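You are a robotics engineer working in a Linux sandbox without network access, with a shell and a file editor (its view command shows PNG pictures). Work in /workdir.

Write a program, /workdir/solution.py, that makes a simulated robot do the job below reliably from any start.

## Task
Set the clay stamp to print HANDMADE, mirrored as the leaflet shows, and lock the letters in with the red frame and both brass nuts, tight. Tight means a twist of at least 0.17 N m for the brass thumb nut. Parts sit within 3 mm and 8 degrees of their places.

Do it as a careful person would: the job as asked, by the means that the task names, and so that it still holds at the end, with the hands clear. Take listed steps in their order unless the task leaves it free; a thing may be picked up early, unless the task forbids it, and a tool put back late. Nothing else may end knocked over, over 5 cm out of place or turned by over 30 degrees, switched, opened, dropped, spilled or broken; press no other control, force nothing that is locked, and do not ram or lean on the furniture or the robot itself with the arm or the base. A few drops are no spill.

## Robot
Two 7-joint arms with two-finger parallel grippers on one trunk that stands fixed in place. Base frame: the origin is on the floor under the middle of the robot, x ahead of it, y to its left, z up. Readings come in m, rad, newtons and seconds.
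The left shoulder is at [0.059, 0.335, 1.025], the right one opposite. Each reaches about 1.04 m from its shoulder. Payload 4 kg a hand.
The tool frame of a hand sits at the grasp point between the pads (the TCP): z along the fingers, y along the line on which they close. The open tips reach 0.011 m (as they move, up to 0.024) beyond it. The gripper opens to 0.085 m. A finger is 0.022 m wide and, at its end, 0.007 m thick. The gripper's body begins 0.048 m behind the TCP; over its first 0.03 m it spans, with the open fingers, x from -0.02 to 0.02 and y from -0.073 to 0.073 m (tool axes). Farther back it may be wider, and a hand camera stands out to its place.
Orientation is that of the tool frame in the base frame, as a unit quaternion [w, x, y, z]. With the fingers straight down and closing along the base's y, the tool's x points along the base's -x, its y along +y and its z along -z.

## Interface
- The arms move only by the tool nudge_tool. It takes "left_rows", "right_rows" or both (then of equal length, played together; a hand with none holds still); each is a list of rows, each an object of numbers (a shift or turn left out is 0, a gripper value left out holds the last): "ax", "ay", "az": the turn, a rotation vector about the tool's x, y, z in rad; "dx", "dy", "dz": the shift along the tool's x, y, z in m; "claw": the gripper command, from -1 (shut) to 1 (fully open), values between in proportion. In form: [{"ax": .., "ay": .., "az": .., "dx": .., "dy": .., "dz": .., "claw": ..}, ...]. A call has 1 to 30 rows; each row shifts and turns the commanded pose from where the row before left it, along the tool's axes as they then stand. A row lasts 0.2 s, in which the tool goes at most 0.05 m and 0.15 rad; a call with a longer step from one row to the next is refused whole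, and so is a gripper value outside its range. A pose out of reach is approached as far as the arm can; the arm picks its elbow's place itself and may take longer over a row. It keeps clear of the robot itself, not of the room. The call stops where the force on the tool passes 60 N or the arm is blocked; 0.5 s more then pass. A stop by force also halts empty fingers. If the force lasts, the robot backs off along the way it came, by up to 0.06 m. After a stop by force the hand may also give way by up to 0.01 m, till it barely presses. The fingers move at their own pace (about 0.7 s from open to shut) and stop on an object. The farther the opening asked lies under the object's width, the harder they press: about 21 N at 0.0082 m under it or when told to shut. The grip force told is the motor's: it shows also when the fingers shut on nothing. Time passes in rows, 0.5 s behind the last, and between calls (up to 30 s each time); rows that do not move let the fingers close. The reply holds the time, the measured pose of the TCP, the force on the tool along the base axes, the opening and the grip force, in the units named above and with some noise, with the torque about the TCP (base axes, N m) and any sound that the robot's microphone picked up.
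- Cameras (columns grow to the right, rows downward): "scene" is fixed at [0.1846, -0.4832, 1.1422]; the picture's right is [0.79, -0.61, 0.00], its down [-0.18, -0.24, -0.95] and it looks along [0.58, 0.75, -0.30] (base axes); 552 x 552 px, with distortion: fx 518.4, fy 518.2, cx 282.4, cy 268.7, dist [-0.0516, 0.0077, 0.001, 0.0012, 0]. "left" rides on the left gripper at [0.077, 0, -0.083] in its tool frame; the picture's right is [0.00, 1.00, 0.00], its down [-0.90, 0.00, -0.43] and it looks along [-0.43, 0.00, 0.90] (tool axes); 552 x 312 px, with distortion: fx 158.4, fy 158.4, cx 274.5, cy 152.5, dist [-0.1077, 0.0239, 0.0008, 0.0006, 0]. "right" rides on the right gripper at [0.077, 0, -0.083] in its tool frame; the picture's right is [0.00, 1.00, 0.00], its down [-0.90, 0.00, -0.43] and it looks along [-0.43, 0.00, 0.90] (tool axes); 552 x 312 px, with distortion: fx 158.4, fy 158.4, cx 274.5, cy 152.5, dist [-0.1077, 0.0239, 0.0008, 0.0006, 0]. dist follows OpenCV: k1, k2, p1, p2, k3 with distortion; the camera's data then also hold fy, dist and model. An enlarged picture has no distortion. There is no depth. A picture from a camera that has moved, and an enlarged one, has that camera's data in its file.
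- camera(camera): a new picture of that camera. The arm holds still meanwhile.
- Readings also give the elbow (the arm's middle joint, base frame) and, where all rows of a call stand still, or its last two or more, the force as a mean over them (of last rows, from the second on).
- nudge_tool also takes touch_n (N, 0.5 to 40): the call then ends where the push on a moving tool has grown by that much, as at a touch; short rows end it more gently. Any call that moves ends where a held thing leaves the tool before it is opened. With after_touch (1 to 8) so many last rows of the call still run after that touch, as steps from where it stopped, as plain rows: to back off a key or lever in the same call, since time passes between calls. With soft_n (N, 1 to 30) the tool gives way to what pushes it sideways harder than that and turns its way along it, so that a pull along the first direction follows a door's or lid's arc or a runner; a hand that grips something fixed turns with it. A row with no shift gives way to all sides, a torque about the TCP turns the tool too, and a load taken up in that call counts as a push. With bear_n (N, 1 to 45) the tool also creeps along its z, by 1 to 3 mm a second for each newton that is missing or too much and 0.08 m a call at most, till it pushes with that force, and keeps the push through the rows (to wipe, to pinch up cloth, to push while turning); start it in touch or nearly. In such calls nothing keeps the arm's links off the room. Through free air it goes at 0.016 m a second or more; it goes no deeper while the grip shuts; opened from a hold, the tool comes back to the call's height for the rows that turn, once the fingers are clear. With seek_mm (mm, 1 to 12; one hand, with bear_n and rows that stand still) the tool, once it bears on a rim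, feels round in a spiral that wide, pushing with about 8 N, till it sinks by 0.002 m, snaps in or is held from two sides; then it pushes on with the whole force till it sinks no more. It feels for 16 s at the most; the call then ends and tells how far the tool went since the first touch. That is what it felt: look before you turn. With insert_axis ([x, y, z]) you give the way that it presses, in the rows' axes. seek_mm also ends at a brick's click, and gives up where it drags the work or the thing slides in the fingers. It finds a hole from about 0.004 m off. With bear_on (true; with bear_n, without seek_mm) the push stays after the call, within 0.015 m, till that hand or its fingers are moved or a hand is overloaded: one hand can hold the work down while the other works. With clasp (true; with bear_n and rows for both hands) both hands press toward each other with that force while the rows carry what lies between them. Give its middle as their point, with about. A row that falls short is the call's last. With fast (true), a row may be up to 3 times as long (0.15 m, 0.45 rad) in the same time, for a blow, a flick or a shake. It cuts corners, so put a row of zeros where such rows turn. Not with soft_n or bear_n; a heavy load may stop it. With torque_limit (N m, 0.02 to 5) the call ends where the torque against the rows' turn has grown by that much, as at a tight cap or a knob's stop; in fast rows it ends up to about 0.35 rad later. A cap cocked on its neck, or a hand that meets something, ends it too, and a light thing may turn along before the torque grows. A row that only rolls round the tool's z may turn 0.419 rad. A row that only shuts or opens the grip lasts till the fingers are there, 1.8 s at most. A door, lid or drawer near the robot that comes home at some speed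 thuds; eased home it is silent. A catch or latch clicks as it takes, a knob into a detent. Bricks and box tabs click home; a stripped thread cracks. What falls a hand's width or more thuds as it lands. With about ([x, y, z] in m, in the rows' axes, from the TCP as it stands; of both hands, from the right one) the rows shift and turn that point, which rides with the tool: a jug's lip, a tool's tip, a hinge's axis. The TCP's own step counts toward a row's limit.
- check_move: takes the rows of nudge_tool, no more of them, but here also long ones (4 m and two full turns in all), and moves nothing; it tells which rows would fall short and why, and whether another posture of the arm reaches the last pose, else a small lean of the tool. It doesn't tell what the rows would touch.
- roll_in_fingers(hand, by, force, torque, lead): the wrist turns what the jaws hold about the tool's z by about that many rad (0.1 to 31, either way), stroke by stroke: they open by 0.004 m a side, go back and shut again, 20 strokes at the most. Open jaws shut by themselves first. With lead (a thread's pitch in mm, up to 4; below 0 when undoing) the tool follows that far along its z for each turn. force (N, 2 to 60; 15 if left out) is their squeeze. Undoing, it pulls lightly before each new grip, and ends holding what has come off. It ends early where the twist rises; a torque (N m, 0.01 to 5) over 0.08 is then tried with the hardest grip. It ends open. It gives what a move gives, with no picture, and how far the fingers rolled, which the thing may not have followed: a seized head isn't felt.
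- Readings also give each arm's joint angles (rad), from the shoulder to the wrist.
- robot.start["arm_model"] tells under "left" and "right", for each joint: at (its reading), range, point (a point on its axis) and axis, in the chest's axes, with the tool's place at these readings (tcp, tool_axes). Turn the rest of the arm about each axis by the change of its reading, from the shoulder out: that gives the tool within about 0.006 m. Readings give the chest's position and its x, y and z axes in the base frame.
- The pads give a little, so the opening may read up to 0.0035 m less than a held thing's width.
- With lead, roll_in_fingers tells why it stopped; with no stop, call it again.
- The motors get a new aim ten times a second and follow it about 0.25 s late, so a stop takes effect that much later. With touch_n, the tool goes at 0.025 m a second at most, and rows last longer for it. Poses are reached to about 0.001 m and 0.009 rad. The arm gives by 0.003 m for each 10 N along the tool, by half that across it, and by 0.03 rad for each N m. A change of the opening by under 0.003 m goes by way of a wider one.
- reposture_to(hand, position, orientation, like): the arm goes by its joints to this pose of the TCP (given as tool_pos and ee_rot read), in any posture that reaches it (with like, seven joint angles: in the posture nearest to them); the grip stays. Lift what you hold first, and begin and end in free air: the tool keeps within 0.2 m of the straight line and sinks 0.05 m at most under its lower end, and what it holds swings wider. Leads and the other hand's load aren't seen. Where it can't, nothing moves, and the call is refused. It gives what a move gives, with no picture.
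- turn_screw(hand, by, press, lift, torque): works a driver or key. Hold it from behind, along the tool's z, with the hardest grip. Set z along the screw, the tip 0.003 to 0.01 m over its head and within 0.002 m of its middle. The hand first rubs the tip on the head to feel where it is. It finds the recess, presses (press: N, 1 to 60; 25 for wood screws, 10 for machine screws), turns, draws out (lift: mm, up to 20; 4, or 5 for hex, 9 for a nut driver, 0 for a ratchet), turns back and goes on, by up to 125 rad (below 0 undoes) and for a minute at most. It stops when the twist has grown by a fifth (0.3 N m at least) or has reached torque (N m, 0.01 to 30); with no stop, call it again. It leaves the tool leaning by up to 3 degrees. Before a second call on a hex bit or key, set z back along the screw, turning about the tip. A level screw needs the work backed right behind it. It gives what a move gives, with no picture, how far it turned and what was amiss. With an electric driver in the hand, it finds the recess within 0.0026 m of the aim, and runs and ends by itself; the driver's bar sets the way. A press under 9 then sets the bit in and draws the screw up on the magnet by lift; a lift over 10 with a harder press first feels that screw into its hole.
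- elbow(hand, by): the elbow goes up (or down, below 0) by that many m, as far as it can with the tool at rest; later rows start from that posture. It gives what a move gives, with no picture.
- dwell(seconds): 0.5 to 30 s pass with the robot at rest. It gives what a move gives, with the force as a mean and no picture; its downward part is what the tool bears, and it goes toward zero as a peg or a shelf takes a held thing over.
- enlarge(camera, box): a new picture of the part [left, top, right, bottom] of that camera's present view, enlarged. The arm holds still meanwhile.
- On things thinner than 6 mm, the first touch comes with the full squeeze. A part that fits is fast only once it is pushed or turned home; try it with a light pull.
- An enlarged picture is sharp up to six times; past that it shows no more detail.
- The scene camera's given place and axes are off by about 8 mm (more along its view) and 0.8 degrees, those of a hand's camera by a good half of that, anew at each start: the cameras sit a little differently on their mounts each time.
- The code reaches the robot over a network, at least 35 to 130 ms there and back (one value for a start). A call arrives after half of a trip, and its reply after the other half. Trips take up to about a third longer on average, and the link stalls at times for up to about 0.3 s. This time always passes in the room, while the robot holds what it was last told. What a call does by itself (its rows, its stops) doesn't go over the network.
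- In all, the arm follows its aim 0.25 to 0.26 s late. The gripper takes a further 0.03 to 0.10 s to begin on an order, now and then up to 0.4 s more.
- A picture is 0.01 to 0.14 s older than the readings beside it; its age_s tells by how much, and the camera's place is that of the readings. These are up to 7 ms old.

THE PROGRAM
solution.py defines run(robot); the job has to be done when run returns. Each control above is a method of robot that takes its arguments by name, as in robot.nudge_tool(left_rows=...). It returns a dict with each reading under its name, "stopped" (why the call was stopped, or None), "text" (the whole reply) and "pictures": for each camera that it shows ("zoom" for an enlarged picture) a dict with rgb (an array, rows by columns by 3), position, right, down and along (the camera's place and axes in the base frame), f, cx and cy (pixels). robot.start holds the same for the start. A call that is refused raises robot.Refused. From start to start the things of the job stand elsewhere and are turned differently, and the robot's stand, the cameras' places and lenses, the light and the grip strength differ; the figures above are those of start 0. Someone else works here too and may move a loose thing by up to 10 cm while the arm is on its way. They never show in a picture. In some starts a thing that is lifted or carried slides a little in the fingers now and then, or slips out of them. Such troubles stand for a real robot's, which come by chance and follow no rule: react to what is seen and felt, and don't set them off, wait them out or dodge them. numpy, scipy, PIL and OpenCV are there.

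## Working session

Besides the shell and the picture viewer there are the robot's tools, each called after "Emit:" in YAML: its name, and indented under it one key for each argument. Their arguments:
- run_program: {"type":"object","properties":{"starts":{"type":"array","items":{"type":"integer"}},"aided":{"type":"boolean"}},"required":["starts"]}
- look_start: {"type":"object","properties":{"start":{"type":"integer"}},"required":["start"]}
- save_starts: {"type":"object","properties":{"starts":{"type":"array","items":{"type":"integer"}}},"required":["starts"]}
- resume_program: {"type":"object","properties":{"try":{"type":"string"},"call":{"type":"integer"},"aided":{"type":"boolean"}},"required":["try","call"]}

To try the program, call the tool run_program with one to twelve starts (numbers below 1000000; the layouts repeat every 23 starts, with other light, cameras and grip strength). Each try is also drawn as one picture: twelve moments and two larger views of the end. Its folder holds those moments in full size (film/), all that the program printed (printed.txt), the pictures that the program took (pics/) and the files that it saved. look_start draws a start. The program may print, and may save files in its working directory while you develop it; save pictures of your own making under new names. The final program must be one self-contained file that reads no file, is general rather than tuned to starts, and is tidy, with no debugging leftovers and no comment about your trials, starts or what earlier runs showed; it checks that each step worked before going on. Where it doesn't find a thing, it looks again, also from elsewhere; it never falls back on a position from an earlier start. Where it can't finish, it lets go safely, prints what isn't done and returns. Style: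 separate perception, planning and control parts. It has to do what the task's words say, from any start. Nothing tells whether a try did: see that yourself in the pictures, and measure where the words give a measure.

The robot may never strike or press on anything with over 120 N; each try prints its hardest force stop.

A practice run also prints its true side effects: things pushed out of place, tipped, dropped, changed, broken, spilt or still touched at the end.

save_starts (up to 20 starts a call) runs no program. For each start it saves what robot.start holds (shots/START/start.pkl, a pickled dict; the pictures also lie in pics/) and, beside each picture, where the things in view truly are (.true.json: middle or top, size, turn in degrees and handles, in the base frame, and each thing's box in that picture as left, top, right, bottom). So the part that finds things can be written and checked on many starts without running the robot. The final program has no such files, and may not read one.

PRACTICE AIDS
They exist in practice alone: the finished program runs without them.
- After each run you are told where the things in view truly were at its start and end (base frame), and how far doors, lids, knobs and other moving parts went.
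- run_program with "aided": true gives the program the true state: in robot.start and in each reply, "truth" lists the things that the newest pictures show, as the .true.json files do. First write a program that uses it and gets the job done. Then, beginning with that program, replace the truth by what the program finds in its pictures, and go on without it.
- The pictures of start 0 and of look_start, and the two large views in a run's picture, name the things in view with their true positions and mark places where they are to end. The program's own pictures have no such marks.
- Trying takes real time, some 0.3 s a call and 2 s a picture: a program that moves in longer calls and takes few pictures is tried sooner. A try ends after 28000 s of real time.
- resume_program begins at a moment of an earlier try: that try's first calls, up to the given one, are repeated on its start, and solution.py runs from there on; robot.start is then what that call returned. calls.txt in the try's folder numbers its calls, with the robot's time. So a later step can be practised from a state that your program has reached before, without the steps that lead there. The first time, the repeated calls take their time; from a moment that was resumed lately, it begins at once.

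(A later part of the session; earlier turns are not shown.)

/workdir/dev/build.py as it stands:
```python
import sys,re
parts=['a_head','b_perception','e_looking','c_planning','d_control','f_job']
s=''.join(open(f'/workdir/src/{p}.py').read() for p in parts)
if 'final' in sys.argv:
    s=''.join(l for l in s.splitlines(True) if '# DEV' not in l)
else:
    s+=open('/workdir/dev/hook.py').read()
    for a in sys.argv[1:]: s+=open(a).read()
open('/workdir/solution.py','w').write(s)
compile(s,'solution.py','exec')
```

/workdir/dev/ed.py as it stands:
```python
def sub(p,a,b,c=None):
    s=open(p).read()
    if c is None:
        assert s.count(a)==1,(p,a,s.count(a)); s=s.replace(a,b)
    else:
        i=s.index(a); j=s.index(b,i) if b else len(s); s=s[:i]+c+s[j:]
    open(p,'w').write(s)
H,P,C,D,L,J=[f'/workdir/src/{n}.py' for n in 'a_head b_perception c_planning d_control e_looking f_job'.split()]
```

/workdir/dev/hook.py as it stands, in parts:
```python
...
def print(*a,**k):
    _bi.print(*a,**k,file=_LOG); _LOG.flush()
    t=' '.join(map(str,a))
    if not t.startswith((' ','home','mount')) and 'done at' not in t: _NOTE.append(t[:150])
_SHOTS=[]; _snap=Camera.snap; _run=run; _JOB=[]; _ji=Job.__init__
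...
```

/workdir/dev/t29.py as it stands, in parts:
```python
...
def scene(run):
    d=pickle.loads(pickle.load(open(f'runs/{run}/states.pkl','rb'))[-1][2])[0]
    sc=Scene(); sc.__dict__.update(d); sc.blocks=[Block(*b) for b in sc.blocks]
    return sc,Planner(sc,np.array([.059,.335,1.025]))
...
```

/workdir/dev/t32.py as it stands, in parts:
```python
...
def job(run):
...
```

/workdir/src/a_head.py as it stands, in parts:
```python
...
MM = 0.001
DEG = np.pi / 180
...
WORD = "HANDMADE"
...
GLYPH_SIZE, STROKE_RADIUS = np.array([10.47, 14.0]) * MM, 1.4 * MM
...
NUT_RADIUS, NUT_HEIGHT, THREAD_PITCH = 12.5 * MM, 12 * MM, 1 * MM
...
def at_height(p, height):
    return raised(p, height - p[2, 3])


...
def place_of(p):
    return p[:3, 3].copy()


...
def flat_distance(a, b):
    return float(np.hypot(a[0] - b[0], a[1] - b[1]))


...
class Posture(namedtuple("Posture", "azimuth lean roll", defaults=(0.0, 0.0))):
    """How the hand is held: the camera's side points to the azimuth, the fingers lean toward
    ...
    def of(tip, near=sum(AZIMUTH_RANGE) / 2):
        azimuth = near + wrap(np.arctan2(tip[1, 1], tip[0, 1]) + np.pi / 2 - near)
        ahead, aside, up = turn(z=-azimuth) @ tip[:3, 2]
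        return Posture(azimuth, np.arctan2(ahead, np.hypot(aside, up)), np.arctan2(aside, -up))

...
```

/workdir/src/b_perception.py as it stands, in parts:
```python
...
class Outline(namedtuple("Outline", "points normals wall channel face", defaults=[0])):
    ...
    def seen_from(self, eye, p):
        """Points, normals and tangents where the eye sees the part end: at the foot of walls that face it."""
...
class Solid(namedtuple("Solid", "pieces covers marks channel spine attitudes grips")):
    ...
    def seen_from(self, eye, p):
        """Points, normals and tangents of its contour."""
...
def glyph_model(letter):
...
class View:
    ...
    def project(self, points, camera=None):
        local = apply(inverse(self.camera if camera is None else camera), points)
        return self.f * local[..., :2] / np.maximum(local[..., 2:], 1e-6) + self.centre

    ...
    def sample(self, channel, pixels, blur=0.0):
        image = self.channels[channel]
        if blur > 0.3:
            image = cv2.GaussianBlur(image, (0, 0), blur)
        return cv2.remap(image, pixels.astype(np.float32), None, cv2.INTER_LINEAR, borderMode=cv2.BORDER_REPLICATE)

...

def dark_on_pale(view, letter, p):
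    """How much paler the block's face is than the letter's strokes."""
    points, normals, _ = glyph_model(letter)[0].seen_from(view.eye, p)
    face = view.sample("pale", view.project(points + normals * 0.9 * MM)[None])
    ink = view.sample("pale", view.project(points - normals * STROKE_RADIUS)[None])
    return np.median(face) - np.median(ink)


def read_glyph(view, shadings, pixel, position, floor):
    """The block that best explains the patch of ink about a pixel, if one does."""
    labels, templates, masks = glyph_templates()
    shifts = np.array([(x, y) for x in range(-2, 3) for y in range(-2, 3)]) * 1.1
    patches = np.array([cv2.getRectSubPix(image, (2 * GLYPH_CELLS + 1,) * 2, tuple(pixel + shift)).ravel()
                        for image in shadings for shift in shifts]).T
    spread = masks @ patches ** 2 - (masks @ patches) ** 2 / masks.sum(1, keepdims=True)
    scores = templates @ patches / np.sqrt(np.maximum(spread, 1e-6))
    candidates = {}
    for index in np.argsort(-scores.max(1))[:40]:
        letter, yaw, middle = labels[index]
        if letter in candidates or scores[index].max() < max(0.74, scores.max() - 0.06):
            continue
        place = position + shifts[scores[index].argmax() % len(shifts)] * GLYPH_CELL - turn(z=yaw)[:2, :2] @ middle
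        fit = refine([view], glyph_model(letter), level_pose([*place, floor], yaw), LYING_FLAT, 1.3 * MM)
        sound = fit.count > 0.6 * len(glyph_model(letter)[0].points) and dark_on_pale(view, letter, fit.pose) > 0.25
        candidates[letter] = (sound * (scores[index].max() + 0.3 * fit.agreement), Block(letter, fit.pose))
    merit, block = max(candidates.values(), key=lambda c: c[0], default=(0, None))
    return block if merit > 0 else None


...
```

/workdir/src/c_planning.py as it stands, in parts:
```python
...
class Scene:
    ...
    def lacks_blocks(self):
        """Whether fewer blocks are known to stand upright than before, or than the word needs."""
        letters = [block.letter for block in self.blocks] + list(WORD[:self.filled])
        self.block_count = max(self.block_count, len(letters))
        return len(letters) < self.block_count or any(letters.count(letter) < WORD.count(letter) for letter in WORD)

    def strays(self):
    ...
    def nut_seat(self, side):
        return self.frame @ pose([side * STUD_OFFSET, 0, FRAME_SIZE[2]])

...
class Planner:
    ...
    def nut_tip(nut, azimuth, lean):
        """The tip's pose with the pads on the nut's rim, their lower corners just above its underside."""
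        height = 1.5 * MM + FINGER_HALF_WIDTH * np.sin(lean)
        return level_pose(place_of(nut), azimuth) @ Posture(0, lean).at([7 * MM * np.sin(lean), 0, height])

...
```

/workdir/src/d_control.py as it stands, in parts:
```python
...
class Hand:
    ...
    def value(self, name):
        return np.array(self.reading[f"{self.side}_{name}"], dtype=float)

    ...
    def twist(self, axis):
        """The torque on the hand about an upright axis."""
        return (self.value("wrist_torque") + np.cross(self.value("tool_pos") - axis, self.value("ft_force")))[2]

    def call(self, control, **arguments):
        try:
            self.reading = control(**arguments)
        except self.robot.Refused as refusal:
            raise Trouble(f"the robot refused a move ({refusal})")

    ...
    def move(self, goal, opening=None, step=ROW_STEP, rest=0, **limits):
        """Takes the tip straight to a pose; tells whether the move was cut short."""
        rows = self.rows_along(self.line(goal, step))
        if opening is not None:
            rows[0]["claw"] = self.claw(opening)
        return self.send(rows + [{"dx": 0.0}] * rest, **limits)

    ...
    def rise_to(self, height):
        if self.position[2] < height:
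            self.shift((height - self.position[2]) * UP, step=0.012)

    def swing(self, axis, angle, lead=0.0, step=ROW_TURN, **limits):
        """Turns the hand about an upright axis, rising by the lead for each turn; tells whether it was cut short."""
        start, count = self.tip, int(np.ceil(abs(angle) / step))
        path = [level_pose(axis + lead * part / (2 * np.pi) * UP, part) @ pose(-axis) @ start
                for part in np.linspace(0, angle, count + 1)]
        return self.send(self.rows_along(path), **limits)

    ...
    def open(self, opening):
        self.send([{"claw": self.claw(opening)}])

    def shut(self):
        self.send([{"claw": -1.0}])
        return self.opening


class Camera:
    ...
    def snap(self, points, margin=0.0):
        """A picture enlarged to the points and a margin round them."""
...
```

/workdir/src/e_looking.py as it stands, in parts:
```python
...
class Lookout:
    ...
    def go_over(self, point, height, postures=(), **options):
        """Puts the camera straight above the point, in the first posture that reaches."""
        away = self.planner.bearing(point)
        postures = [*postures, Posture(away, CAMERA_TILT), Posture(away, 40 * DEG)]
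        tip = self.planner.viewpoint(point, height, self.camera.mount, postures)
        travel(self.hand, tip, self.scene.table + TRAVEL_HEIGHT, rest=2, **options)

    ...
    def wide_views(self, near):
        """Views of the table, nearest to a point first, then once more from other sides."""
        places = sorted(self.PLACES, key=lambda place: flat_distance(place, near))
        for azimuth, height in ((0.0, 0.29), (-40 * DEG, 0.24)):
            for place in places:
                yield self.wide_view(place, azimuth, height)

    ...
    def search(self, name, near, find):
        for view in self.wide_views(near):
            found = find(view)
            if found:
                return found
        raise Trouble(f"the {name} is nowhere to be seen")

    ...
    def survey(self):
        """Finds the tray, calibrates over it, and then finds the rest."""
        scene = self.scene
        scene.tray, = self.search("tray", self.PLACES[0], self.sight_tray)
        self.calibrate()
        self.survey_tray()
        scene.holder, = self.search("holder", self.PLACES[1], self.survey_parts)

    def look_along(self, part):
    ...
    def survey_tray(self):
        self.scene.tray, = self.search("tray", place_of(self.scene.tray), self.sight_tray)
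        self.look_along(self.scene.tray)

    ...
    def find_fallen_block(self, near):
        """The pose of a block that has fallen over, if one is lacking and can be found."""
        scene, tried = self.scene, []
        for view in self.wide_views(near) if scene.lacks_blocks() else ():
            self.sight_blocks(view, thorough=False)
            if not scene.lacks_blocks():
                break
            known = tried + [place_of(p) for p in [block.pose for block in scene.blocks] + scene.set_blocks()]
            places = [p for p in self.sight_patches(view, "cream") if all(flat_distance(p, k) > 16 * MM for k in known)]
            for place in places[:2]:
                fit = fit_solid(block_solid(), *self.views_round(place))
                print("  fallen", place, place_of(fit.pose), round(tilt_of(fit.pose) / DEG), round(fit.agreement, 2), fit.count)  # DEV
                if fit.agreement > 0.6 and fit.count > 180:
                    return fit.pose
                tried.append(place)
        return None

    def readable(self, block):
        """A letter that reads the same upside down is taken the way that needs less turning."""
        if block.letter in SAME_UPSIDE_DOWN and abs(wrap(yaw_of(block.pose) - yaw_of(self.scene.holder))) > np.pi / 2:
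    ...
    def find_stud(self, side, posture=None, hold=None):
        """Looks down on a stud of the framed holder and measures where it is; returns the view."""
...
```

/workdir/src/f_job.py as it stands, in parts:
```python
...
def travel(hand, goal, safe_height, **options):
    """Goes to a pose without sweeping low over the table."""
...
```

```bash
cd /workdir && python3 - <<'E'
exec(open('dev/ed.py').read())
sub(P,'def dark_on_pale(view, letter, p):','def read_glyph(','''def dark_on_pale(view, letter, p):
    """Whether the letter's strokes are dark on a pale face, unlike a shadow of that shape."""
    points, normals, _ = glyph_model(letter)[0].seen_from(view.eye, p)
    face = np.median(view.sample("pale", view.project(points + normals * 0.9 * MM)[None]))
    ink = np.median(view.sample("pale", view.project(points - normals * STROKE_RADIUS)[None]))
    return face > max(ink + 0.25, -0.68)


''')
sub(P,'dark_on_pale(view, letter, fit.pose) > 0.25','dark_on_pale(view, letter, fit.pose)')
sub(C,'''        """Whether fewer blocks are known to stand upright than before, or than the word needs."""
        letters = [block.letter for block in self.blocks] + list(WORD[:self.filled])
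        self.block_count = max(self.block_count, len(letters))
        return len(letters) < self.block_count or any(letters.count(letter) < WORD.count(letter) for letter in WORD)
''','''        """Whether fewer blocks are known to stand upright than were counted, or than the word needs."""
        letters = [block.letter for block in self.blocks] + list(WORD[:self.filled])
        return len(letters) < self.block_count or any(letters.count(letter) < WORD.count(letter) for letter in WORD)

    def count_blocks(self):
        self.block_count = len(self.blocks) + self.filled
''')
sub(L,'''        self.survey_tray()
        scene.holder, = self.search("holder", self.PLACES[1], self.survey_parts)''','''        self.survey_tray()
        scene.count_blocks()
        scene.holder, = self.search("holder", self.PLACES[1], self.survey_parts)''')
sub(L,'''                tried.append(place)
        return None

    def readable''','''                tried.append(place)
        scene.count_blocks()
        return None

    def readable''')
E
sed -n '/def find_fallen_block/,/def readable/p' src/e_looking.py
cat > dev/endtest_r.py <<'E'
def yaw(seat):
    job.lookout.go_over(place_of(seat),0.18); job.camera.snap(place_of(seat),0.04)
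    t=_SHOTS[-1]['truth']; t=t if isinstance(t,list) else t.get('things')
    return min((x for x in t if 'nut' in x['name']),key=lambda t:flat_distance(t['centre'],place_of(seat)))['yaw']
for side in (-1,1):
    job.lookout.find_stud(side); seat=scene.nut_seat(side); strokes=job.planner.strokes(seat)
    strokes=strokes._replace(start=(strokes.start+strokes.end)/2); out=[yaw(seat)]
    for goal in (0.15,0.19,0.24,0.3):
        tip=job.planner.nut_tip(seat,strokes.start,strokes.lean)
        travel(hand,at_height(tip,job.safe_height),job.safe_height,opening=.036); hand.move(tip,step=5*MM,touch_n=4); hand.shut()
        tw=[]
        while len(tw)<20 and max(tw+[0])<goal:
            hand.swing(place_of(seat),-1.5*DEG,0,1*DEG); hand.call(robot.dwell,seconds=1); tw.append(hand.twist(place_of(seat)))
        print('  tw',np.round(tw,2))
        hand.open(.036); hand.rise_to(job.safe_height); out+=[round(float(max(tw)),2),yaw(seat)]
    print('ENDTEST',side,out)
hand.rise_to(0.95)
E
python3 dev/res.py 032_start33 end dev/endtest_r.py
```

```text
    def find_fallen_block(self, near):
        """The pose of a block that has fallen over, if one is lacking and can be found."""
        scene, tried = self.scene, []
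        for view in self.wide_views(near) if scene.lacks_blocks() else ():
            self.sight_blocks(view, thorough=False)
            if not scene.lacks_blocks():
                break
            known = tried + [place_of(p) for p in [block.pose for block in scene.blocks] + scene.set_blocks()]
            places = [p for p in self.sight_patches(view, "cream") if all(flat_distance(p, k) > 16 * MM for k in known)]
            for place in places[:2]:
                fit = fit_solid(block_solid(), *self.views_round(place))
                print("  fallen", place, place_of(fit.pose), round(tilt_of(fit.pose) / DEG), round(fit.agreement, 2), fit.count)  # DEV
                if fit.agreement > 0.6 and fit.count > 180:
                    return fit.pose
                tried.append(place)
        scene.count_blocks()
        return None

    def readable(self, block):
call 636 of 636 ('end', 1007.8)
```

```bash
cd /workdir && python3 - <<'E'
exec(open('dev/ed.py').read())
sub(L,'''            if not scene.lacks_blocks():
                break
            known''','''            if not scene.lacks_blocks():
                return None
            known''')
sub(L,'''        for view in self.wide_views(near) if scene.lacks_blocks() else ():
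''','''        if not scene.lacks_blocks():
            return None
        for view in self.wide_views(near):
''')
E
python3 dev/res.py 032_start33 end dev/endtest_r.py
```

```text
call 636 of 636 ('end', 1007.8)
```

Emit:
resume_program:
  try: "032_start33"
  call: 636
  aided: true

```text
start 33: the program ran to its end; ended at 1528 s after 392 calls; force stops 0; side effects: none; picture: runs/033_start33/film.png
truly, at the start (base frame, m): type holder middle [0.738, 0.138, 0.755], turned -84.0 degrees; letter h block middle [0.571, 0.107, 0.76], turned -84.0 degrees; letter a block middle [0.568, 0.157, 0.76], turned -91.0 degrees; letter n block middle [0.626, 0.21, 0.76], turned -85.0 degrees; letter d block middle [0.575, 0.007, 0.76], turned 97.0 degrees; letter m block middle [0.633, 0.06, 0.76], turned -89.0 degrees; letter a block middle [0.635, 0.01, 0.76], turned -82.0 degrees; letter d block middle [0.628, 0.16, 0.76], turned 90.0 degrees; letter e block middle [0.573, 0.057, 0.76], turned -90.0 degrees; clamp frame middle [0.856, 0.139, 0.756], turned -104.0 degrees; brass thumb nut middle [0.754, 0.309, 0.746], turned -108.0 degrees; brass thumb nut middle [0.7, -0.105, 0.746], turned -117.0 degrees; letter t block middle [0.566, 0.207, 0.76], turned -92.0 degrees; letter k block middle [0.63, 0.11, 0.76], turned -83.0 degrees; type tray middle [0.601, 0.108, 0.745], turned -87.0 degrees; brush carton middle [0.64, -0.218, 0.749], turned -2.0 degrees
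truly, at the end (base frame, m): type holder middle [0.738, 0.138, 0.755], turned -85.0 degrees; letter h block middle [0.744, 0.072, 0.763], turned -85.0 degrees; letter a block middle [0.736, 0.166, 0.763], turned -85.0 degrees; letter n block middle [0.741, 0.11, 0.763], turned -85.0 degrees; letter d block middle [0.739, 0.129, 0.763], turned -85.0 degrees; letter m block middle [0.737, 0.147, 0.763], turned -85.0 degrees; letter a block middle [0.743, 0.09, 0.763], turned -85.0 degrees; letter d block middle [0.734, 0.185, 0.763], turned -85.0 degrees; letter e block middle [0.733, 0.204, 0.763], turned -85.0 degrees; clamp frame middle [0.739, 0.138, 0.756], turned -85.0 degrees; brass thumb nut middle [0.729, 0.25, 0.764], turned -141.0 degrees; brass thumb nut middle [0.748, 0.026, 0.764], turned -134.0 degrees; letter k block middle [0.63, 0.11, 0.76], turned -83.0 degrees; type tray middle [0.601, 0.108, 0.745], turned -87.0 degrees; frame rest middle [0.856, 0.139, 0.747], turned -104.0 degrees; letter t block middle [0.566, 0.207, 0.76], turned -92.0 degrees
truly, parts that move: brown mailer left inner wall turns from 90 (shut) to 0 (open) degrees: 0 at the start, 0 to 0 on the way, 0 at the end
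ENDTEST -1 [-133.0, 0.15, -136.0, 0.15, -138.0, 0.22, -140.0, 0.28, -141.0] | ENDTEST 1 [-128.0, 0.14, -129.0, 0.13, -131.0, 0.14, -133.0, 0.14, -134.0] elbow 0.3147
```

```bash
cd /workdir; grep -E "tw |ENDTEST|end " runs/033_start33/log.txt | cut -c1-220; grep -E "strokes|resisted|twists" runs/032_start33/log.txt runs/032_start40/log.txt runs/032_start34/log.txt | cut -c1-240
```

```text
  end [0.2 0.4 0. ] -83.4 0.85 69
  tw [ 0.06 -0.02 -0.05 -0.04 -0.05 -0.    0.03  0.03  0.15  0.11  0.12  0.13  0.09  0.08  0.08  0.09  0.06  0.1   0.04  0.04]
  tw [ 0.03  0.01 -0.04 -0.02  0.   -0.05 -0.01  0.06 -0.02  0.15  0.08  0.06  0.12  0.1   0.07  0.1   0.08  0.11  0.12  0.05]
  tw [ 0.07 -0.02  0.04  0.04 -0.01 -0.03 -0.09 -0.06 -0.02  0.04  0.07  0.13  0.11  0.13  0.22  0.13  0.13  0.11  0.16  0.1 ]
  tw [ 0.13  0.12  0.04  0.07 -0.01  0.02  0.03  0.11  0.09  0.08  0.17  0.13  0.22  0.26  0.28  0.22  0.17  0.18  0.19 -0.04]
ENDTEST -1 [-133.0, 0.15, -136.0, 0.15, -138.0, 0.22, -140.0, 0.28, -141.0]
  end [-0.4 -0.6  0. ] -84.6 0.84 62
  tw [ 0.11  0.09  0.12  0.12  0.11  0.14  0.07  0.1   0.04  0.09 -0.04  0.07  0.02 -0.02  0.02 -0.04 -0.07 -0.04  0.05  0.12]
  tw [ 0.07  0.13  0.12  0.09  0.1   0.1   0.11  0.03  0.09  0.03  0.08  0.06  0.07  0.06  0.02 -0.03 -0.03 -0.01 -0.08 -0.  ]
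  tw [ 0.04  0.13  0.11  0.08  0.13  0.07  0.13  0.14  0.1   0.08  0.07  0.08  0.1   0.08  0.03  0.1  -0.   -0.03 -0.01 -0.05]
  tw [-0.09 -0.02  0.04  0.12  0.14  0.09  0.05  0.1   0.13  0.11  0.09  0.09  0.1   0.04  0.02  0.02  0.01  0.    0.08 -0.07]
ENDTEST 1 [-128.0, 0.14, -129.0, 0.13, -131.0, 0.14, -133.0, 0.14, -134.0]
runs/032_start33/log.txt:  strokes [   0.  133. -167.]
runs/032_start33/log.txt:  resisted 6 23 0.4
runs/032_start33/log.txt:  twists NOT [0.06 0.04 0.02 0.04 0.02 0.02 0.02 0.02 0.03 0.01 0.   0.05] 20.6
runs/032_start33/log.txt:  resisted 7 269 0.0
runs/032_start33/log.txt:  twists [0.1  0.11 0.2  0.21 0.18 0.27] 20.1
runs/032_start33/log.txt:  strokes [ 15.  36. -84.]
runs/032_start33/log.txt:  resisted 17 109 0.0
runs/032_start33/log.txt:  twists [ 0.07  0.09 -0.02  0.06 -0.06 -0.06  0.19  0.2   0.14  0.23  0.16  0.08  0.15  0.08  0.1   0.04 -0.04  0.04  0.14  0.23  0.16] 20.7
runs/032_start40/log.txt:  strokes [   0.  130. -170.]
runs/032_start40/log.txt:  resisted 6 43 0.7
runs/032_start40/log.txt:  twists NOT [ 0.04  0.05  0.02  0.02 -0.   -0.01  0.03  0.05  0.02 -0.03 -0.01  0.07] 20.1
runs/032_start40/log.txt:  resisted 7 155 0.3
runs/032_start40/log.txt:  twists NOT [ 0.01 -0.01  0.03  0.    0.03  0.   -0.02 -0.    0.03 -0.   -0.   -0.03] 19.6
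runs/032_start40/log.txt:  resisted 8 38 0.2
runs/032_start40/log.txt:  twists [-0.    0.    0.04  0.01  0.01  0.04 -0.01  0.05  0.08  0.08  0.16  0.18  0.21  0.18  0.23  0.28] 19.7
runs/032_start40/log.txt:  strokes [ 10.  33. -87.]
runs/032_start40/log.txt:  resisted 15 99 0.2
runs/032_start40/log.txt:  twists NOT [ 0.01  0.04  0.03  0.04 -0.02 -0.02 -0.01  0.02  0.01 -0.01 -0.03 -0.02] 19.6
runs/032_start40/log.txt:  resisted 17 41 0.0
runs/032_start40/log.txt:  twists NOT [ 0.03  0.02  0.    0.    0.04 -0.01  0.07  0.01  0.01 -0.01  0.01  0.03] 20.4
runs/032_start40/log.txt:  resisted 18 18 0.0
runs/032_start40/log.txt:  twists [0.07 0.11 0.09 0.06 0.01 0.08 0.08 0.06 0.1  0.16 0.15 0.3  0.22 0.15 0.16 0.13 0.14 0.12 0.06 0.02 0.08 0.13 0.23 0.17 0.17 0.14] 19.5
runs/032_start34/log.txt:  strokes [   0.  131. -169.]
runs/032_start34/log.txt:  resisted 7 15 0.6
runs/032_start34/log.txt:  twists [0.02 0.03 0.06 0.1  0.11 0.08 0.06 0.06 0.09 0.11 0.18 0.15 0.17 0.24 0.19 0.22 0.17 0.17 0.12 0.1  0.07 0.06 0.09 0.12 0.26 0.24 0.22 0.14] 25.0
runs/032_start34/log.txt:  strokes [ 10.  29. -81.]
runs/032_start34/log.txt:  resisted 19 42 0.0
runs/032_start34/log.txt:  twists [ 0.04  0.08  0.05  0.16 -0.    0.18  0.15  0.14  0.15  0.1   0.07  0.    0.17  0.2   0.22  0.22  0.2   0.18  0.11  0.07  0.11 -0.    0.    0.07  0.15  0.22  0.14  0.2 ] 24.4
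```

```bash
cd /workdir && ls dev runs | tr '\n' ' '; grep -h ENDTEST runs/*/log.txt | head -60; grep -l roll_in_fingers dev/*.py src*/*.py 2>/dev/null; grep -l roll_in_fingers runs/*/calls.txt
```

```text
dev: _tail.py base.py build.py calib1.py calib2.py calib3.py cases.pkl collect.py ed.py endtest.py endtest_r.py hook.py inj.py kin.py look1.py look2.py m0.npy m1.npy m2.npy mont.py off.py postest.py reach.py res.py sh.py t1.py t10.py t11.py t12.py t13.py t14.py t15.py t16.py t17.py t18.py t19.py t2.py t20.py t21.py t22.py t23.py t24.py t25.py t26.py t27.py t28.py t29.py t3.py t30.py t31.pkl t31.py t32.pkl t32.py t4.py t5.py t6.py t7.py t8.py t9.py x1.py x2.py x3.py  runs: 002_start1 004_start0 005_start0 006_start0 007_start0 008_start0 009_start0 010_start0 011_start11 011_start12 011_start19 011_start22 011_start3 011_start4 012_start4 013_start4 014_start4 015_start4 016_start4 017_start4 018_start1 018_start2 018_start5 018_start6 018_start7 018_start8 019_start13 019_start16 019_start20 019_start5 019_start8 019_start9 020_start9 021_start9 022_start9 023_start9 024_start9 025_start0 025_start1 025_start10 025_start2 025_start3 025_start4 026_start2 027_start0 027_start1 027_start10 027_start14 027_start15 027_start17 027_start18 027_start21 027_start22 027_start3 027_start5 027_start9 028_start11 028_start12 028_start13 028_start2 028_start4 028_start6 028_start7 028_start8 029_start11 029_start2 029_start4 029_start6 029_start7 029_start8 030_start1 030_start2 030_start21 030_start22 030_start4 030_start6 030_start7 030_start8 031_start11 031_start12 031_start13 031_start16 031_start19 031_start2 031_start20 031_start4 032_start32 032_start33 032_start34 032_start35 032_start36 032_start37 032_start38 032_start39 032_start40 032_start41 032_start42 032_start43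 033_start33   ENDTEST -1 [-117.0, 0.17, -1.3, -118.0, 0.41, 0.4, -119.0]
  ENDTEST 1 [-108.0, 0.19, 1.4, -108.0, 0.25, 2.1, -109.0]
  ENDTEST -1 [165.0, 0.27, 0.3, 164.0, 0.24, 0.0, 164.0]
  ENDTEST 1 [-116.0, 0.2, -0.5, -117.0, 0.27, 1.4, -118.0]
  ENDTEST -1 [161.0, 0.2, 3.2, 160.0, 0.2, 1.1, 158.0]
  ENDTEST 1 [144.0, 0.27, 2.4, 144.0, 0.36, 0.5, 143.0]
  ENDTEST -1 [-179.0, 0.36, -0.4, 180.0, 0.23, 0.8, 179.0]
  ENDTEST 1 [-112.0, 0.2, 0.3, -112.0, 0.3, 0.4, -114.0]
  ENDTEST -1 [-118.0, 0.26, 2.8, -120.0, 0.34, -0.5, -121.0]
  ENDTEST 1 [153.0, 0.18, 0.2, 153.0, 0.32, -0.4, 151.0]
  ENDTEST -1 [40.0, 0.23, 1.3, 39.0, 0.25, -0.2, 39.0]
  ENDTEST 1 [-81.0, 0.23, 1.7, -81.0, 0.23, 0.6, -82.0]
ENDTEST -1 [-133.0, 0.15, -136.0, 0.15, -138.0, 0.22, -140.0, 0.28, -141.0]
ENDTEST 1 [-128.0, 0.14, -129.0, 0.13, -131.0, 0.14, -133.0, 0.14, -134.0]
runs/009_start0/calls.txt
```

```bash
cd /workdir && grep -n -A3 -B3 roll_in runs/009_start0/calls.txt | head -30; ls runs/009_start0; cut -c1-400 runs/009_start0/printed.txt | tail -30; cat > dev/curve.py <<'E'
def truth(seat):
    job.camera.snap(place_of(seat),0.16)
    t=_SHOTS[-1]['truth']; t=t if isinstance(t,list) else t.get('things')
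    n=min((x for x in t if 'nut' in x['name']),key=lambda t:flat_distance(t['centre'],place_of(seat)))
    h=[x for x in t if 'holder' in x['name']]
    return n['yaw'],h[0]['yaw'] if h else None,np.round(n['centre'],4)
for side in (-1,1):
    job.lookout.find_stud(side); seat=scene.nut_seat(side); strokes=job.planner.strokes(seat)
    strokes=strokes._replace(start=(strokes.start+strokes.end)/2-20*DEG)
    tip=job.planner.nut_tip(seat,strokes.start,strokes.lean)
    travel(hand,at_height(tip,job.safe_height),job.safe_height,opening=.036); hand.move(tip,step=5*MM,touch_n=4); hand.shut()
    print('  side',side,truth(seat),hand.value('grip_force'))
    for way,n in ((1,22),(-1,34)):
        for i in range(n):
            hand.swing(place_of(seat),way*3*DEG,THREAD_PITCH,1.5*DEG); tw=hand.twist(place_of(seat)); f=hand.value('ft_force'); tq=hand.value('wrist_torque')
            print('  curve',way,round(Posture.of(hand.tip).azimuth/DEG,1),round(tw,2),f,tq,*truth(seat))
    hand.open(.036); hand.rise_to(job.safe_height)
hand.rise_to(0.95)
E
python3 dev/res.py 032_start33 end dev/curve.py
```

```text
26-26 27.1 s nudge_tool
27-27 29.1 s nudge_tool
28-28 29.2 s enlarge
29:29 90.7 s roll_in_fingers
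30-30 90.8 s enlarge
31:31 150.3 s roll_in_fingers
32-32 150.3 s enlarge
33:33 217.1 s roll_in_fingers
34-34 217.2 s enlarge
35:35 265.1 s roll_in_fingers
36-36 265.2 s enlarge
37:37 311.6 s roll_in_fingers
38-38 311.6 s enlarge
39:39 342.3 s roll_in_fingers
40-40 342.4 s enlarge
calls.txt
film
film.png
pics
printed.txt
shots.pkl
solution.py
left_ft_force: [0.3, -0.7, -0.3]
left_mean force: [0.1, 0.08, -0.13]
left_wrist_torque: [-0.03, 0.0, 0.02]
left_gripper_width: 0.0378
left_grip_force: 0.1
left_joint angles: [0.099, 1.154, -0.332, 0.764, 0.321, 1.251, 2.105]
left_elbow: [0.4443, 0.3016, 1.1929]
right_tool_pos: [0.3301, -0.2494, 1.0474]
right_ee_rot: [0.0, 0.0, 1.0, 0.0]
right_ft_force: [0.7, 0.2, -0.8]
right_mean force: [0.11, -0.01, 0.02]
right_wrist_torque: [-0.04, -0.03, 0.01]
right_gripper_width: 0.0853
right_grip_force: 0.1
right_joint angles: [-0.257, -0.038, -0.515, 1.888, -0.021, 1.286, 2.89]
right_elbow: [0.0397, -0.3295, 1.4434]
chest position: [-0.0001, -0.0, 1.0248]
chest axes: [[1.0, 0.0, 0.0], [0.0, 1.0, 0.0], [0.0, 0.0, 1.0]]
fingers rolled: 14.992
strokes: 6
l roll [0.7268 0.1931 0.7943] [0. 0. 0.] e [-0.9 -0.6 -2.4] r [ 3.000e+00 -1.300e+01 -3.142e+03] t 150.3 F [-0.2, -0.5, -0.2] T [-0.01, -0.02, -0.01] w 0.0378 0.0 z 0.7919 [('fingers rolled', 13.265), ('strokes', 5)]
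None
l roll [0.7268 0.1931 0.7943] [0. 0. 0.] e [-0.5 -0.3 -3.9] r [   -6.   -17. -2747.] t 217.1 F [-0.4, 0.1, 0.8] T [0.01, 0.02, 0.0] w 0.0366 0.0 z 0.7904 [('fingers rolled', 11.851), ('strokes', 6)]
the twist at the wrist rose to the torque asked for
l roll [0.7268 0.1931 0.7943] [0. 0. 0.] e [-0.1 -1.1 -4.2] r [  -4.   -8. -741.] t 265.1 F [-0.2, -0.2, 1.1] T [-0.03, 0.02, 0.01] w 0.0379 0.1 z 0.7901 [('fingers rolled', 3.7), ('strokes', 5)]
the twist at the wrist rose to the torque asked for
l roll [0.7268 0.1931 0.7943] [0. 0. 0.] e [-0.5  0.6 -3.4] r [    0.    -4. -1253.] t 311.6 F [-0.3, 0.4, 0.8] T [-0.01, 0.01, 0.03] w 0.0379 0.1 z 0.7909 [('fingers rolled', 6.597), ('strokes', 5)]
the twist at the wrist rose to the torque asked for
l roll [0.7268 0.1931 0.7943] [0. 0. 0.] e [-0.3 -0.8 -3. ] r [    2.    -9. -1250.] t 342.3 F [0.6, -0.2, 0.2] T [0.02, -0.03, 0.01] w 0.0379 0.1 z 0.7913 [('fingers rolled', 2.932), ('strokes', 4)]
the twist at the wrist rose to the torque asked for
call 636 of 636 ('end', 1007.8)
```

Emit:
resume_program:
  try: "032_start33"
  call: 636
  aided: true

```text
start 33: the program ran to its end; ended at 1166 s after 245 calls; force stops 0; side effects: none; picture: runs/034_start33/film.png
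truly, at the start (base frame, m): type holder middle [0.738, 0.138, 0.755], turned -84.0 degrees; letter h block middle [0.571, 0.107, 0.76], turned -84.0 degrees; letter a block middle [0.568, 0.157, 0.76], turned -91.0 degrees; letter n block middle [0.626, 0.21, 0.76], turned -85.0 degrees; letter d block middle [0.575, 0.007, 0.76], turned 97.0 degrees; letter m block middle [0.633, 0.06, 0.76], turned -89.0 degrees; letter a block middle [0.635, 0.01, 0.76], turned -82.0 degrees; letter d block middle [0.628, 0.16, 0.76], turned 90.0 degrees; letter e block middle [0.573, 0.057, 0.76], turned -90.0 degrees; clamp frame middle [0.856, 0.139, 0.756], turned -104.0 degrees; brass thumb nut middle [0.754, 0.309, 0.746], turned -108.0 degrees; brass thumb nut middle [0.7, -0.105, 0.746], turned -117.0 degrees; letter t block middle [0.566, 0.207, 0.76], turned -92.0 degrees; letter k block middle [0.63, 0.11, 0.76], turned -83.0 degrees; type tray middle [0.601, 0.108, 0.745], turned -87.0 degrees; brush carton middle [0.64, -0.218, 0.749], turned -2.0 degrees
truly, at the end (base frame, m): type holder middle [0.737, 0.137, 0.755], turned -84.0 degrees; letter h block middle [0.744, 0.071, 0.763], turned -84.0 degrees; letter a block middle [0.734, 0.165, 0.763], turned -84.0 degrees; letter n block middle [0.74, 0.109, 0.763], turned -84.0 degrees; letter d block middle [0.738, 0.128, 0.763], turned -84.0 degrees; letter m block middle [0.736, 0.146, 0.763], turned -84.0 degrees; letter a block middle [0.742, 0.089, 0.763], turned -84.0 degrees; letter d block middle [0.732, 0.184, 0.763], turned -84.0 degrees; letter e block middle [0.73, 0.203, 0.763], turned -83.0 degrees; clamp frame middle [0.737, 0.137, 0.756], turned -84.0 degrees; brass thumb nut middle [0.725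, 0.248, 0.764], turned -135.0 degrees; brass thumb nut middle [0.749, 0.026, 0.764], turned -127.0 degrees; letter k block middle [0.63, 0.11, 0.76], turned -83.0 degrees; frame rest middle [0.856, 0.139, 0.747], turned -104.0 degrees; type tray middle [0.601, 0.108, 0.745], turned -87.0 degrees; clay stamp leaflet middle [1.034, 0.03, 0.873], turned -92.0 degrees
 elbow 0.2727
```

```bash
cd /workdir && grep -E "curve|side" runs/034_start33/log.txt | cut -c1-150; grep -n "roll_in" -B6 -A6 runs/009_start0/solution.py | tail -40
```

```text
  side -1 (-133.0, -84.0, array([0.724, 0.248, 0.764])) 21.0
  curve 1 -34.8 -0.03 [ 2.3 -0.2  0.5] [ 0.01 -0.01 -0.03] -133.0 -84.0 [0.724 0.248 0.764]
  curve 1 -31.5 0.03 [0.8 0.6 1.2] [ 0.01 -0.01  0.03] -133.0 -84.0 [0.724 0.248 0.764]
  curve 1 -29.0 -0.14 [-0.5  1.2  1.5] [-0.02 -0.02 -0.14] -133.0 -84.0 [0.724 0.248 0.764]
  curve 1 -26.0 -0.14 [-0.3 -0.3  0.3] [-0.03 -0.03 -0.14] -133.0 -84.0 [0.724 0.248 0.764]
  curve 1 -22.8 -0.17 [ 2.   0.5 -0.3] [-0.12  0.02 -0.17] -131.0 -84.0 [0.724 0.248 0.764]
  curve 1 -20.0 -0.17 [ 2.3 -1.1 -0.4] [ 0.05 -0.06 -0.17] -128.0 -84.0 [0.724 0.248 0.764]
  curve 1 -16.8 -0.07 [ 3.1 -0.8  0.2] [-0.07 -0.05 -0.07] -125.0 -83.0 [0.723 0.248 0.764]
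  curve 1 -13.7 -0.1 [-0.8  0.1  0.4] [ 0.05  0.02 -0.1 ] -122.0 -83.0 [0.723 0.248 0.764]
  curve 1 -10.7 -0.06 [-1.8 -1.2  0.5] [ 0.03  0.   -0.06] -119.0 -83.0 [0.723 0.248 0.764]
  curve 1 -7.9 -0.02 [-0.3 -1.2  0. ] [ 0.03  0.05 -0.02] -116.0 -83.0 [0.723 0.248 0.764]
  curve 1 -4.5 -0.01 [-0.3 -0.3  3.5] [ 0.03  0.06 -0.01] -113.0 -83.0 [0.723 0.248 0.764]
  curve 1 -1.6 -0.05 [ 0.  -0.1  0.3] [ 0.    0.01 -0.05] -110.0 -83.0 [0.723 0.248 0.764]
  curve 1 1.4 0.0 [-0.5 -0.6  1.7] [-0.02  0.    0.  ] -107.0 -83.0 [0.723 0.248 0.764]
  curve 1 4.2 -0.07 [-2.5  1.8  1.8] [-0.06 -0.01 -0.07] -104.0 -83.0 [0.723 0.248 0.764]
  curve 1 7.3 0.02 [-1.7 -1.3  0.4] [-0.06  0.    0.02] -101.0 -83.0 [0.723 0.248 0.764]
  curve 1 10.2 0.01 [-0.3  0.   0.6] [ 0.   -0.02  0.01] -98.0 -83.0 [0.723 0.248 0.765]
  curve 1 13.2 -0.02 [-2.3  2.5  1.6] [-0.04 -0.01 -0.02] -95.0 -83.0 [0.723 0.248 0.765]
  curve 1 16.4 -0.04 [0.9 2.6 0.2] [ 0.   -0.05 -0.04] -91.0 -83.0 [0.723 0.248 0.765]
  curve 1 19.5 -0.04 [ 0.5  2.3 -0.5] [ 0.03 -0.02 -0.04] -88.0 -83.0 [0.723 0.248 0.765]
  curve 1 22.4 -0.02 [0.5 2.4 0.1] [-0.03  0.   -0.02] -85.0 -83.0 [0.723 0.248 0.765]
  curve 1 25.2 -0.0 [3.3 1.5 0.3] [0.05 0.   0.  ] -82.0 -83.0 [0.723 0.248 0.765]
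  curve 1 28.4 -0.06 [0.6 3.  1.9] [ 0.04  0.   -0.06] -79.0 -83.0 [0.723 0.248 0.765]
  curve -1 25.7 -0.01 [-0.2  1.5  1.7] [ 0.   -0.03 -0.01] -82.0 -83.0 [0.723 0.248 0.765]
  curve -1 22.5 -0.01 [0.5 3.2 1.2] [ 0.05  0.01 -0.01] -85.0 -83.0 [0.723 0.248 0.765]
  curve -1 19.7 0.02 [1.7 3.3 0.6] [0.12 0.01 0.02] -87.0 -83.0 [0.723 0.248 0.765]
  curve -1 16.7 0.02 [1.5 2.7 1.3] [ 0.03 -0.05  0.02] -90.0 -83.0 [0.723 0.248 0.765]
  curve -1 13.6 -0.02 [3.3 2.  0.1] [ 0.17 -0.02 -0.02] -93.0 -83.0 [0.723 0.248 0.765]
  curve -1 10.6 0.03 [1.1 2.  1. ] [0.05 0.   0.03] -96.0 -83.0 [0.723 0.248 0.765]
  curve -1 7.5 -0.03 [1.1 1.  1.1] [ 0.02  0.02 -0.03] -99.0 -83.0 [0.723 0.248 0.765]
  curve -1 4.7 0.04 [-0.5  0.2 -0.1] [0.   0.   0.04] -102.0 -83.0 [0.723 0.248 0.764]
  curve -1 1.6 -0.01 [-0.8  0.9  1.1] [ 0.07  0.02 -0.01] -105.0 -83.0 [0.723 0.248 0.764]
  curve -1 -1.4 0.05 [ 0.3  0.2 -0.5] [ 0.04 -0.03  0.05] -108.0 -83.0 [0.723 0.248 0.764]
  curve -1 -4.5 0.06 [ 0.3 -0.8  1.2] [0.   0.   0.06] -111.0 -83.0 [0.723 0.248 0.764]
  curve -1 -7.3 0.08 [-0.4 -0.4  0.3] [ 0.05 -0.01  0.08] -114.0 -83.0 [0.723 0.248 0.764]
  curve -1 -10.2 0.06 [-1.  -1.3 -0.7] [0.08 0.   0.06] -116.0 -83.0 [0.723 0.248 0.764]
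  curve -1 -13.3 0.1 [-0.6 -0.1 -0.6] [-0.07  0.01  0.1 ] -119.0 -83.0 [0.723 0.248 0.764]
  curve -1 -16.4 0.09 [-0.9 -1.3  1.1] [ 0.04 -0.01  0.09] -122.0 -83.0 [0.723 0.248 0.764]
  curve -1 -19.3 0.08 [-1.9 -0.2  0.2] [0.03 0.   0.08] -124.0 -83.0 [0.723 0.248 0.764]
  curve -1 -22.0 0.16 [-1.   3.   0.3] [ 0.02 -0.01  0.16] -126.0 -83.0 [0.723 0.248 0.764]
  curve -1 -25.3 0.14 [-1.1  1.3  1.7] [0.09 0.02 0.14] -128.0 -83.0 [0.723 0.248 0.764]
  curve -1 -28.2 0.18 [0.7 0.7 1. ] [ 0.02 -0.05  0.18] -131.0 -83.0 [0.723 0.248 0.764]
  curve -1 -31.0 0.22 [0.6 0.1 0.1] [-0.06  0.04  0.22] -132.0 -83.0 [0.723 0.248 0.764]
  curve -1 -34.3 0.21 [0.5 0.5 0.3] [-0.01  0.03  0.21] -133.0 -83.0 [0.723 0.248 0.764]
  curve -1 -37.2 0.15 [ 0.1 -0.4  1.6] [-0.04  0.04  0.15] -133.0 -83.0 [0.723 0.248 0.764]
  curve -1 -40.2 0.14 [ 0.2 -0.9 -0.6] [ 0.08 -0.06  0.14] -133.0 -83.0 [0.723 0.248 0.764]
  curve -1 -43.4 0.11 [-0.6 -0.6  0.1] [-0.01  0.02  0.11] -133.0 -83.0 [0.723 0.248 0.764]
  curve -1 -46.4 0.12 [-1.8 -0.3  0.5] [0.02 0.02 0.12] -133.0 -83.0 [0.723 0.248 0.764]
  curve -1 -49.5 0.02 [-3.2 -1.1  1.3] [-0.01  0.04  0.02] -133.0 -83.0 [0.723 0.248 0.764]
  curve -1 -52.3 0.04 [-1.4 -1.5  0.2] [0.01 0.04 0.04] -133.0 -83.0 [0.723 0.248 0.764]
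  curve -1 -55.3 0.04 [-1.9 -2.4 -0.3] [ 0.   -0.03  0.04] -133.0 -83.0 [0.723 0.248 0.764]
  curve -1 -58.4 0.13 [-1.3 -0.9 -0.4] [0.   0.   0.13] -133.0 -83.0 [0.723 0.248 0.764]
  curve -1 -61.1 0.14 [-0.7 -0.8  0.5] [ 0.01 -0.02  0.14] -134.0 -83.0 [0.723 0.248 0.764]
  curve -1 -64.2 0.07 [ 0.4  0.5 -1.4] [0.04 0.01 0.07] -134.0 -83.0 [0.723 0.248 0.764]
  curve -1 -67.4 0.14 [-1.  -1.7 -0.7] [-0.02 -0.05  0.14] -135.0 -84.0 [0.724 0.248 0.764]
  curve -1 -70.3 0.14 [-0.6 -0.4 -1.9] [-0.03  0.03  0.14] -135.0 -84.0 [0.724 0.248 0.764]
  curve -1 -73.2 0.12 [ 0.8  0.6 -1.6] [ 0.06 -0.04  0.12] -135.0 -84.0 [0.724 0.248 0.764]
  side 1 (-127.0, -84.0, array([0.749, 0.025, 0.764])) 20.9
  curve 1 -41.5 -0.07 [-3.1 -1.3  1.3] [-0.11  0.11 -0.08] -126.0 -84.0 [0.749 0.025 0.764]
  curve 1 -38.3 -0.1 [-2.5 -1.4  0.7] [-0.12  0.1  -0.11] -126.0 -84.0 [0.749 0.025 0.764]
  curve 1 -35.3 -0.11 [-2.5 -1.7  0. ] [-0.13  0.09 -0.12] -126.0 -84.0 [0.749 0.025 0.764]
  curve 1 -32.3 -0.08 [-2.5 -1.1  0.4] [-0.06  0.07 -0.09] -126.0 -84.0 [0.749 0.025 0.764]
  curve 1 -29.2 -0.09 [-2.5 -1.7 -0.3] [-0.05  0.06 -0.1 ] -126.0 -84.0 [0.749 0.025 0.764]
  curve 1 -25.9 0.01 [-2.9 -2.2 -0.6] [-0.04  0.06  0.  ] -126.0 -84.0 [0.749 0.025 0.764]
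  curve 1 -23.0 0.04 [-3.2 -0.2  0.7] [-0.03  0.03  0.04] -126.0 -84.0 [0.749 0.025 0.764]
  curve 1 -20.4 -0.13 [ 1.4 -3.3 -0.6] [ 0.   -0.06 -0.14] -126.0 -84.0 [0.749 0.025 0.764]
  curve 1 -17.5 -0.11 [-1.  -1.5 -0.5] [ 0.02  0.05 -0.12] -124.0 -84.0 [0.749 0.025 0.764]
  curve 1 -14.2 -0.18 [-0.4 -0.9  0.1] [ 0.06 -0.04 -0.18] -120.0 -84.0 [0.749 0.025 0.764]
  curve 1 -11.1 -0.03 [-1.   0.2  0.8] [-0.09  0.   -0.03] -117.0 -84.0 [0.749 0.025 0.764]
  curve 1 -8.1 -0.06 [ 0.8 -0.1 -0.3] [ 0.01  0.05 -0.06] -114.0 -84.0 [0.749 0.025 0.764]
  curve 1 -4.9 -0.06 [-0.4  0.6  0.2] [ 0.01  0.01 -0.06] -111.0 -84.0 [0.749 0.025 0.764]
  curve 1 -2.1 -0.04 [-2.1  0.9  0.7] [-0.08  0.   -0.04] -108.0 -84.0 [0.749 0.025 0.764]
  curve 1 0.6 -0.07 [-2.3  1.   0. ] [ 0.02 -0.06 -0.07] -106.0 -84.0 [0.749 0.025 0.764]
  curve 1 3.8 -0.05 [-2.6  0.8  1. ] [-0.07 -0.01 -0.05] -103.0 -84.0 [0.749 0.025 0.764]
  curve 1 6.9 -0.03 [-1.5  0.7  1.3] [ 0.09  0.12 -0.03] -99.0 -84.0 [0.749 0.025 0.764]
  curve 1 10.1 -0.02 [-3.   1.   1.4] [-0.03  0.02 -0.01] -96.0 -84.0 [0.749 0.025 0.764]
  curve 1 13.0 -0.01 [-3.1  0.5 -0.9] [ 0.07  0.11 -0.01] -93.0 -84.0 [0.749 0.025 0.764]
  curve 1 16.0 -0.01 [-1.   0.6  0.4] [-0.02 -0.04 -0.01] -90.0 -84.0 [0.749 0.025 0.765]
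  curve 1 19.0 -0.01 [ 1.1  0.7 -0.6] [-0.02 -0.06 -0.01] -87.0 -84.0 [0.749 0.025 0.765]
  curve 1 22.0 0.01 [-0.1  0.3  1. ] [-0.01  0.04  0.01] -84.0 -84.0 [0.749 0.025 0.765]
  curve -1 19.3 0.01 [ 0.2 -1.1 -1.3] [-0.07 -0.02  0.01] -87.0 -84.0 [0.749 0.025 0.765]
  curve -1 16.2 0.04 [-0.2  0.4 -0.9] [0.   0.02 0.04] -90.0 -84.0 [0.75  0.025 0.765]
  curve -1 13.2 -0.02 [-1.1 -0.4 -0.4] [-0.02  0.05 -0.02] -93.0 -84.0 [0.75  0.025 0.765]
  curve -1 10.2 -0.02 [-0.2 -0.6 -0.6] [ 0.04 -0.02 -0.02] -96.0 -84.0 [0.75  0.025 0.764]
  curve -1 7.0 0.04 [-1.   0.4  0.2] [-0.03  0.04  0.04] -99.0 -84.0 [0.75  0.025 0.764]
  curve -1 4.3 0.06 [-0.4 -0.4 -3.5] [-0.02 -0.03  0.06] -102.0 -84.0 [0.75  0.025 0.764]
  curve -1 1.2 0.07 [-1.2  0.6 -1.1] [0.   0.03 0.07] -105.0 -84.0 [0.75  0.025 0.764]
  curve -1 -2.0 0.09 [-0.6 -1.3  0.7] [0.03 0.01 0.09] -108.0 -84.0 [0.749 0.025 0.764]
  curve -1 -4.9 0.02 [1. 2. 0.] [0.02 0.02 0.03] -111.0 -84.0 [0.749 0.025 0.764]
  curve -1 -7.8 0.05 [ 0.7  3.3 -1.5] [0.05 0.06 0.06] -113.0 -84.0 [0.748 0.025 0.764]
  curve -1 -10.6 0.12 [-2.3  1.8 -1.3] [0.   0.05 0.13] -116.0 -84.0 [0.748 0.025 0.764]
  curve -1 -13.7 0.11 [-0.3  0.1 -2.1] [0.   0.06 0.11] -118.0 -84.0 [0.748 0.025 0.764]
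  curve -1 -16.8 0.18 [-2.  -1.6 -1.4] [0.04 0.   0.17] -121.0 -84.0 [0.748 0.025 0.764]
  curve -1 -19.6 0.16 [-0.4 -1.3 -0.7] [-0.03  0.06  0.15] -123.0 -84.0 [0.749 0.025 0.764]
  curve -1 -22.5 0.18 [-1.4 -1.  -0.3] [0.   0.06 0.18] -124.0 -84.0 [0.748 0.025 0.764]
  curve -1 -25.8 0.17 [-0.6 -1.1 -1.3] [-0.06  0.01  0.17] -125.0 -84.0 [0.748 0.025 0.764]
  curve -1 -28.8 0.11 [-2.9  0.8  0. ] [-0.06  0.06  0.11] -125.0 -84.0 [0.748 0.025 0.764]
  curve -1 -31.9 0.13 [-0.4 -2.  -0.5] [-0.01 -0.06  0.12] -126.0 -84.0 [0.748 0.025 0.764]
  curve -1 -35.1 0.12 [-0.7 -2.4 -1.2] [-0.05  0.04  0.11] -126.0 -84.0 [0.748 0.025 0.764]
  curve -1 -38.0 0.06 [-1.  -2.3 -0.8] [-0.04  0.03  0.05] -126.0 -84.0 [0.748 0.025 0.764]
  curve -1 -40.8 0.13 [-1.1 -2.5 -0.6] [0.   0.03 0.12] -126.0 -84.0 [0.748 0.025 0.764]
  curve -1 -43.9 0.03 [-0.6 -3.7 -1.5] [-0.08  0.01  0.02] -126.0 -84.0 [0.748 0.025 0.764]
  curve -1 -47.0 -0.02 [-1.8 -2.4  0.3] [ 0.01 -0.01 -0.03] -126.0 -84.0 [0.749 0.025 0.764]
  curve -1 -49.9 0.12 [-2.3 -2.7 -1.2] [-0.03  0.01  0.11] -126.0 -84.0 [0.749 0.025 0.764]
  curve -1 -52.9 0.17 [-1.4 -3.3 -0.3] [-0.04  0.02  0.16] -126.0 -84.0 [0.749 0.025 0.764]
  curve -1 -55.4 0.24 [-2.1 -2.7  1.1] [-0.05  0.04  0.23] -126.0 -84.0 [0.749 0.025 0.764]
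  curve -1 -58.9 0.15 [-1.6 -1.8  0. ] [-0.01  0.03  0.14] -127.0 -84.0 [0.749 0.025 0.764]
  curve -1 -61.8 0.15 [-3.  -3.2  0.7] [-0.02  0.06  0.14] -127.0 -84.0 [0.749 0.025 0.764]
  curve -1 -64.7 0.12 [-3.8 -1.8  0.1] [-0.03  0.01  0.11] -127.0 -84.0 [0.749 0.025 0.764]
  curve -1 -67.9 0.08 [-2.6 -3.8 -0.3] [-0.08  0.1   0.07] -127.0 -84.0 [0.749 0.026 0.764]
  curve -1 -70.7 0.04 [-1.5 -2.4  0.2] [-0.01  0.02  0.04] -127.0 -84.0 [0.749 0.026 0.764]
  curve -1 -73.9 0.01 [-0.4 -3.3 -0.1] [-0.09  0.07  0.01] -127.0 -84.0 [0.749 0.026 0.764]
  curve -1 -77.1 0.02 [ 0.8 -2.6 -0.5] [-0.04 -0.01  0.02] -127.0 -84.0 [0.749 0.026 0.764]
  curve -1 -80.1 0.07 [-0.7 -1.5  0.3] [ 0.   -0.03  0.07] -127.0 -84.0 [0.749 0.026 0.764]
80-    L.go(N+[0,0,.06],[0,0],claw=cl(.045)); L.go(N+[0,0,.02]); L.settle(N+[0,0,.02]); L.go(N,step=.005); L.settle(N); L.claw(-1)
81-    L.go(N+[0,0,.06]); zoom(L,L.meas()[0]-[0,0,.02],5)
82-    L.go(S+[0,0,.02]); L.go(S+[0,0,.003]); L.settle(S+[0,0,.003],.0003)
83-    r=L.go(L.p-[0,0,.012],step=.001,touch_n=3); zoom(L,S-[0,0,.02],5)
84-    print(r['text'])
85-    for i in range(6):
86:        r=robot.roll_in_fingers(hand='left',by=15,force=15,lead=1.0,torque=0.25); L.last=r; L.report('roll'); print(r['stopped'])
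87-        robot.enlarge(camera='scene',box=[240,280,332,372])
88-        if i==0: print(r['text'])
89-    save()
```

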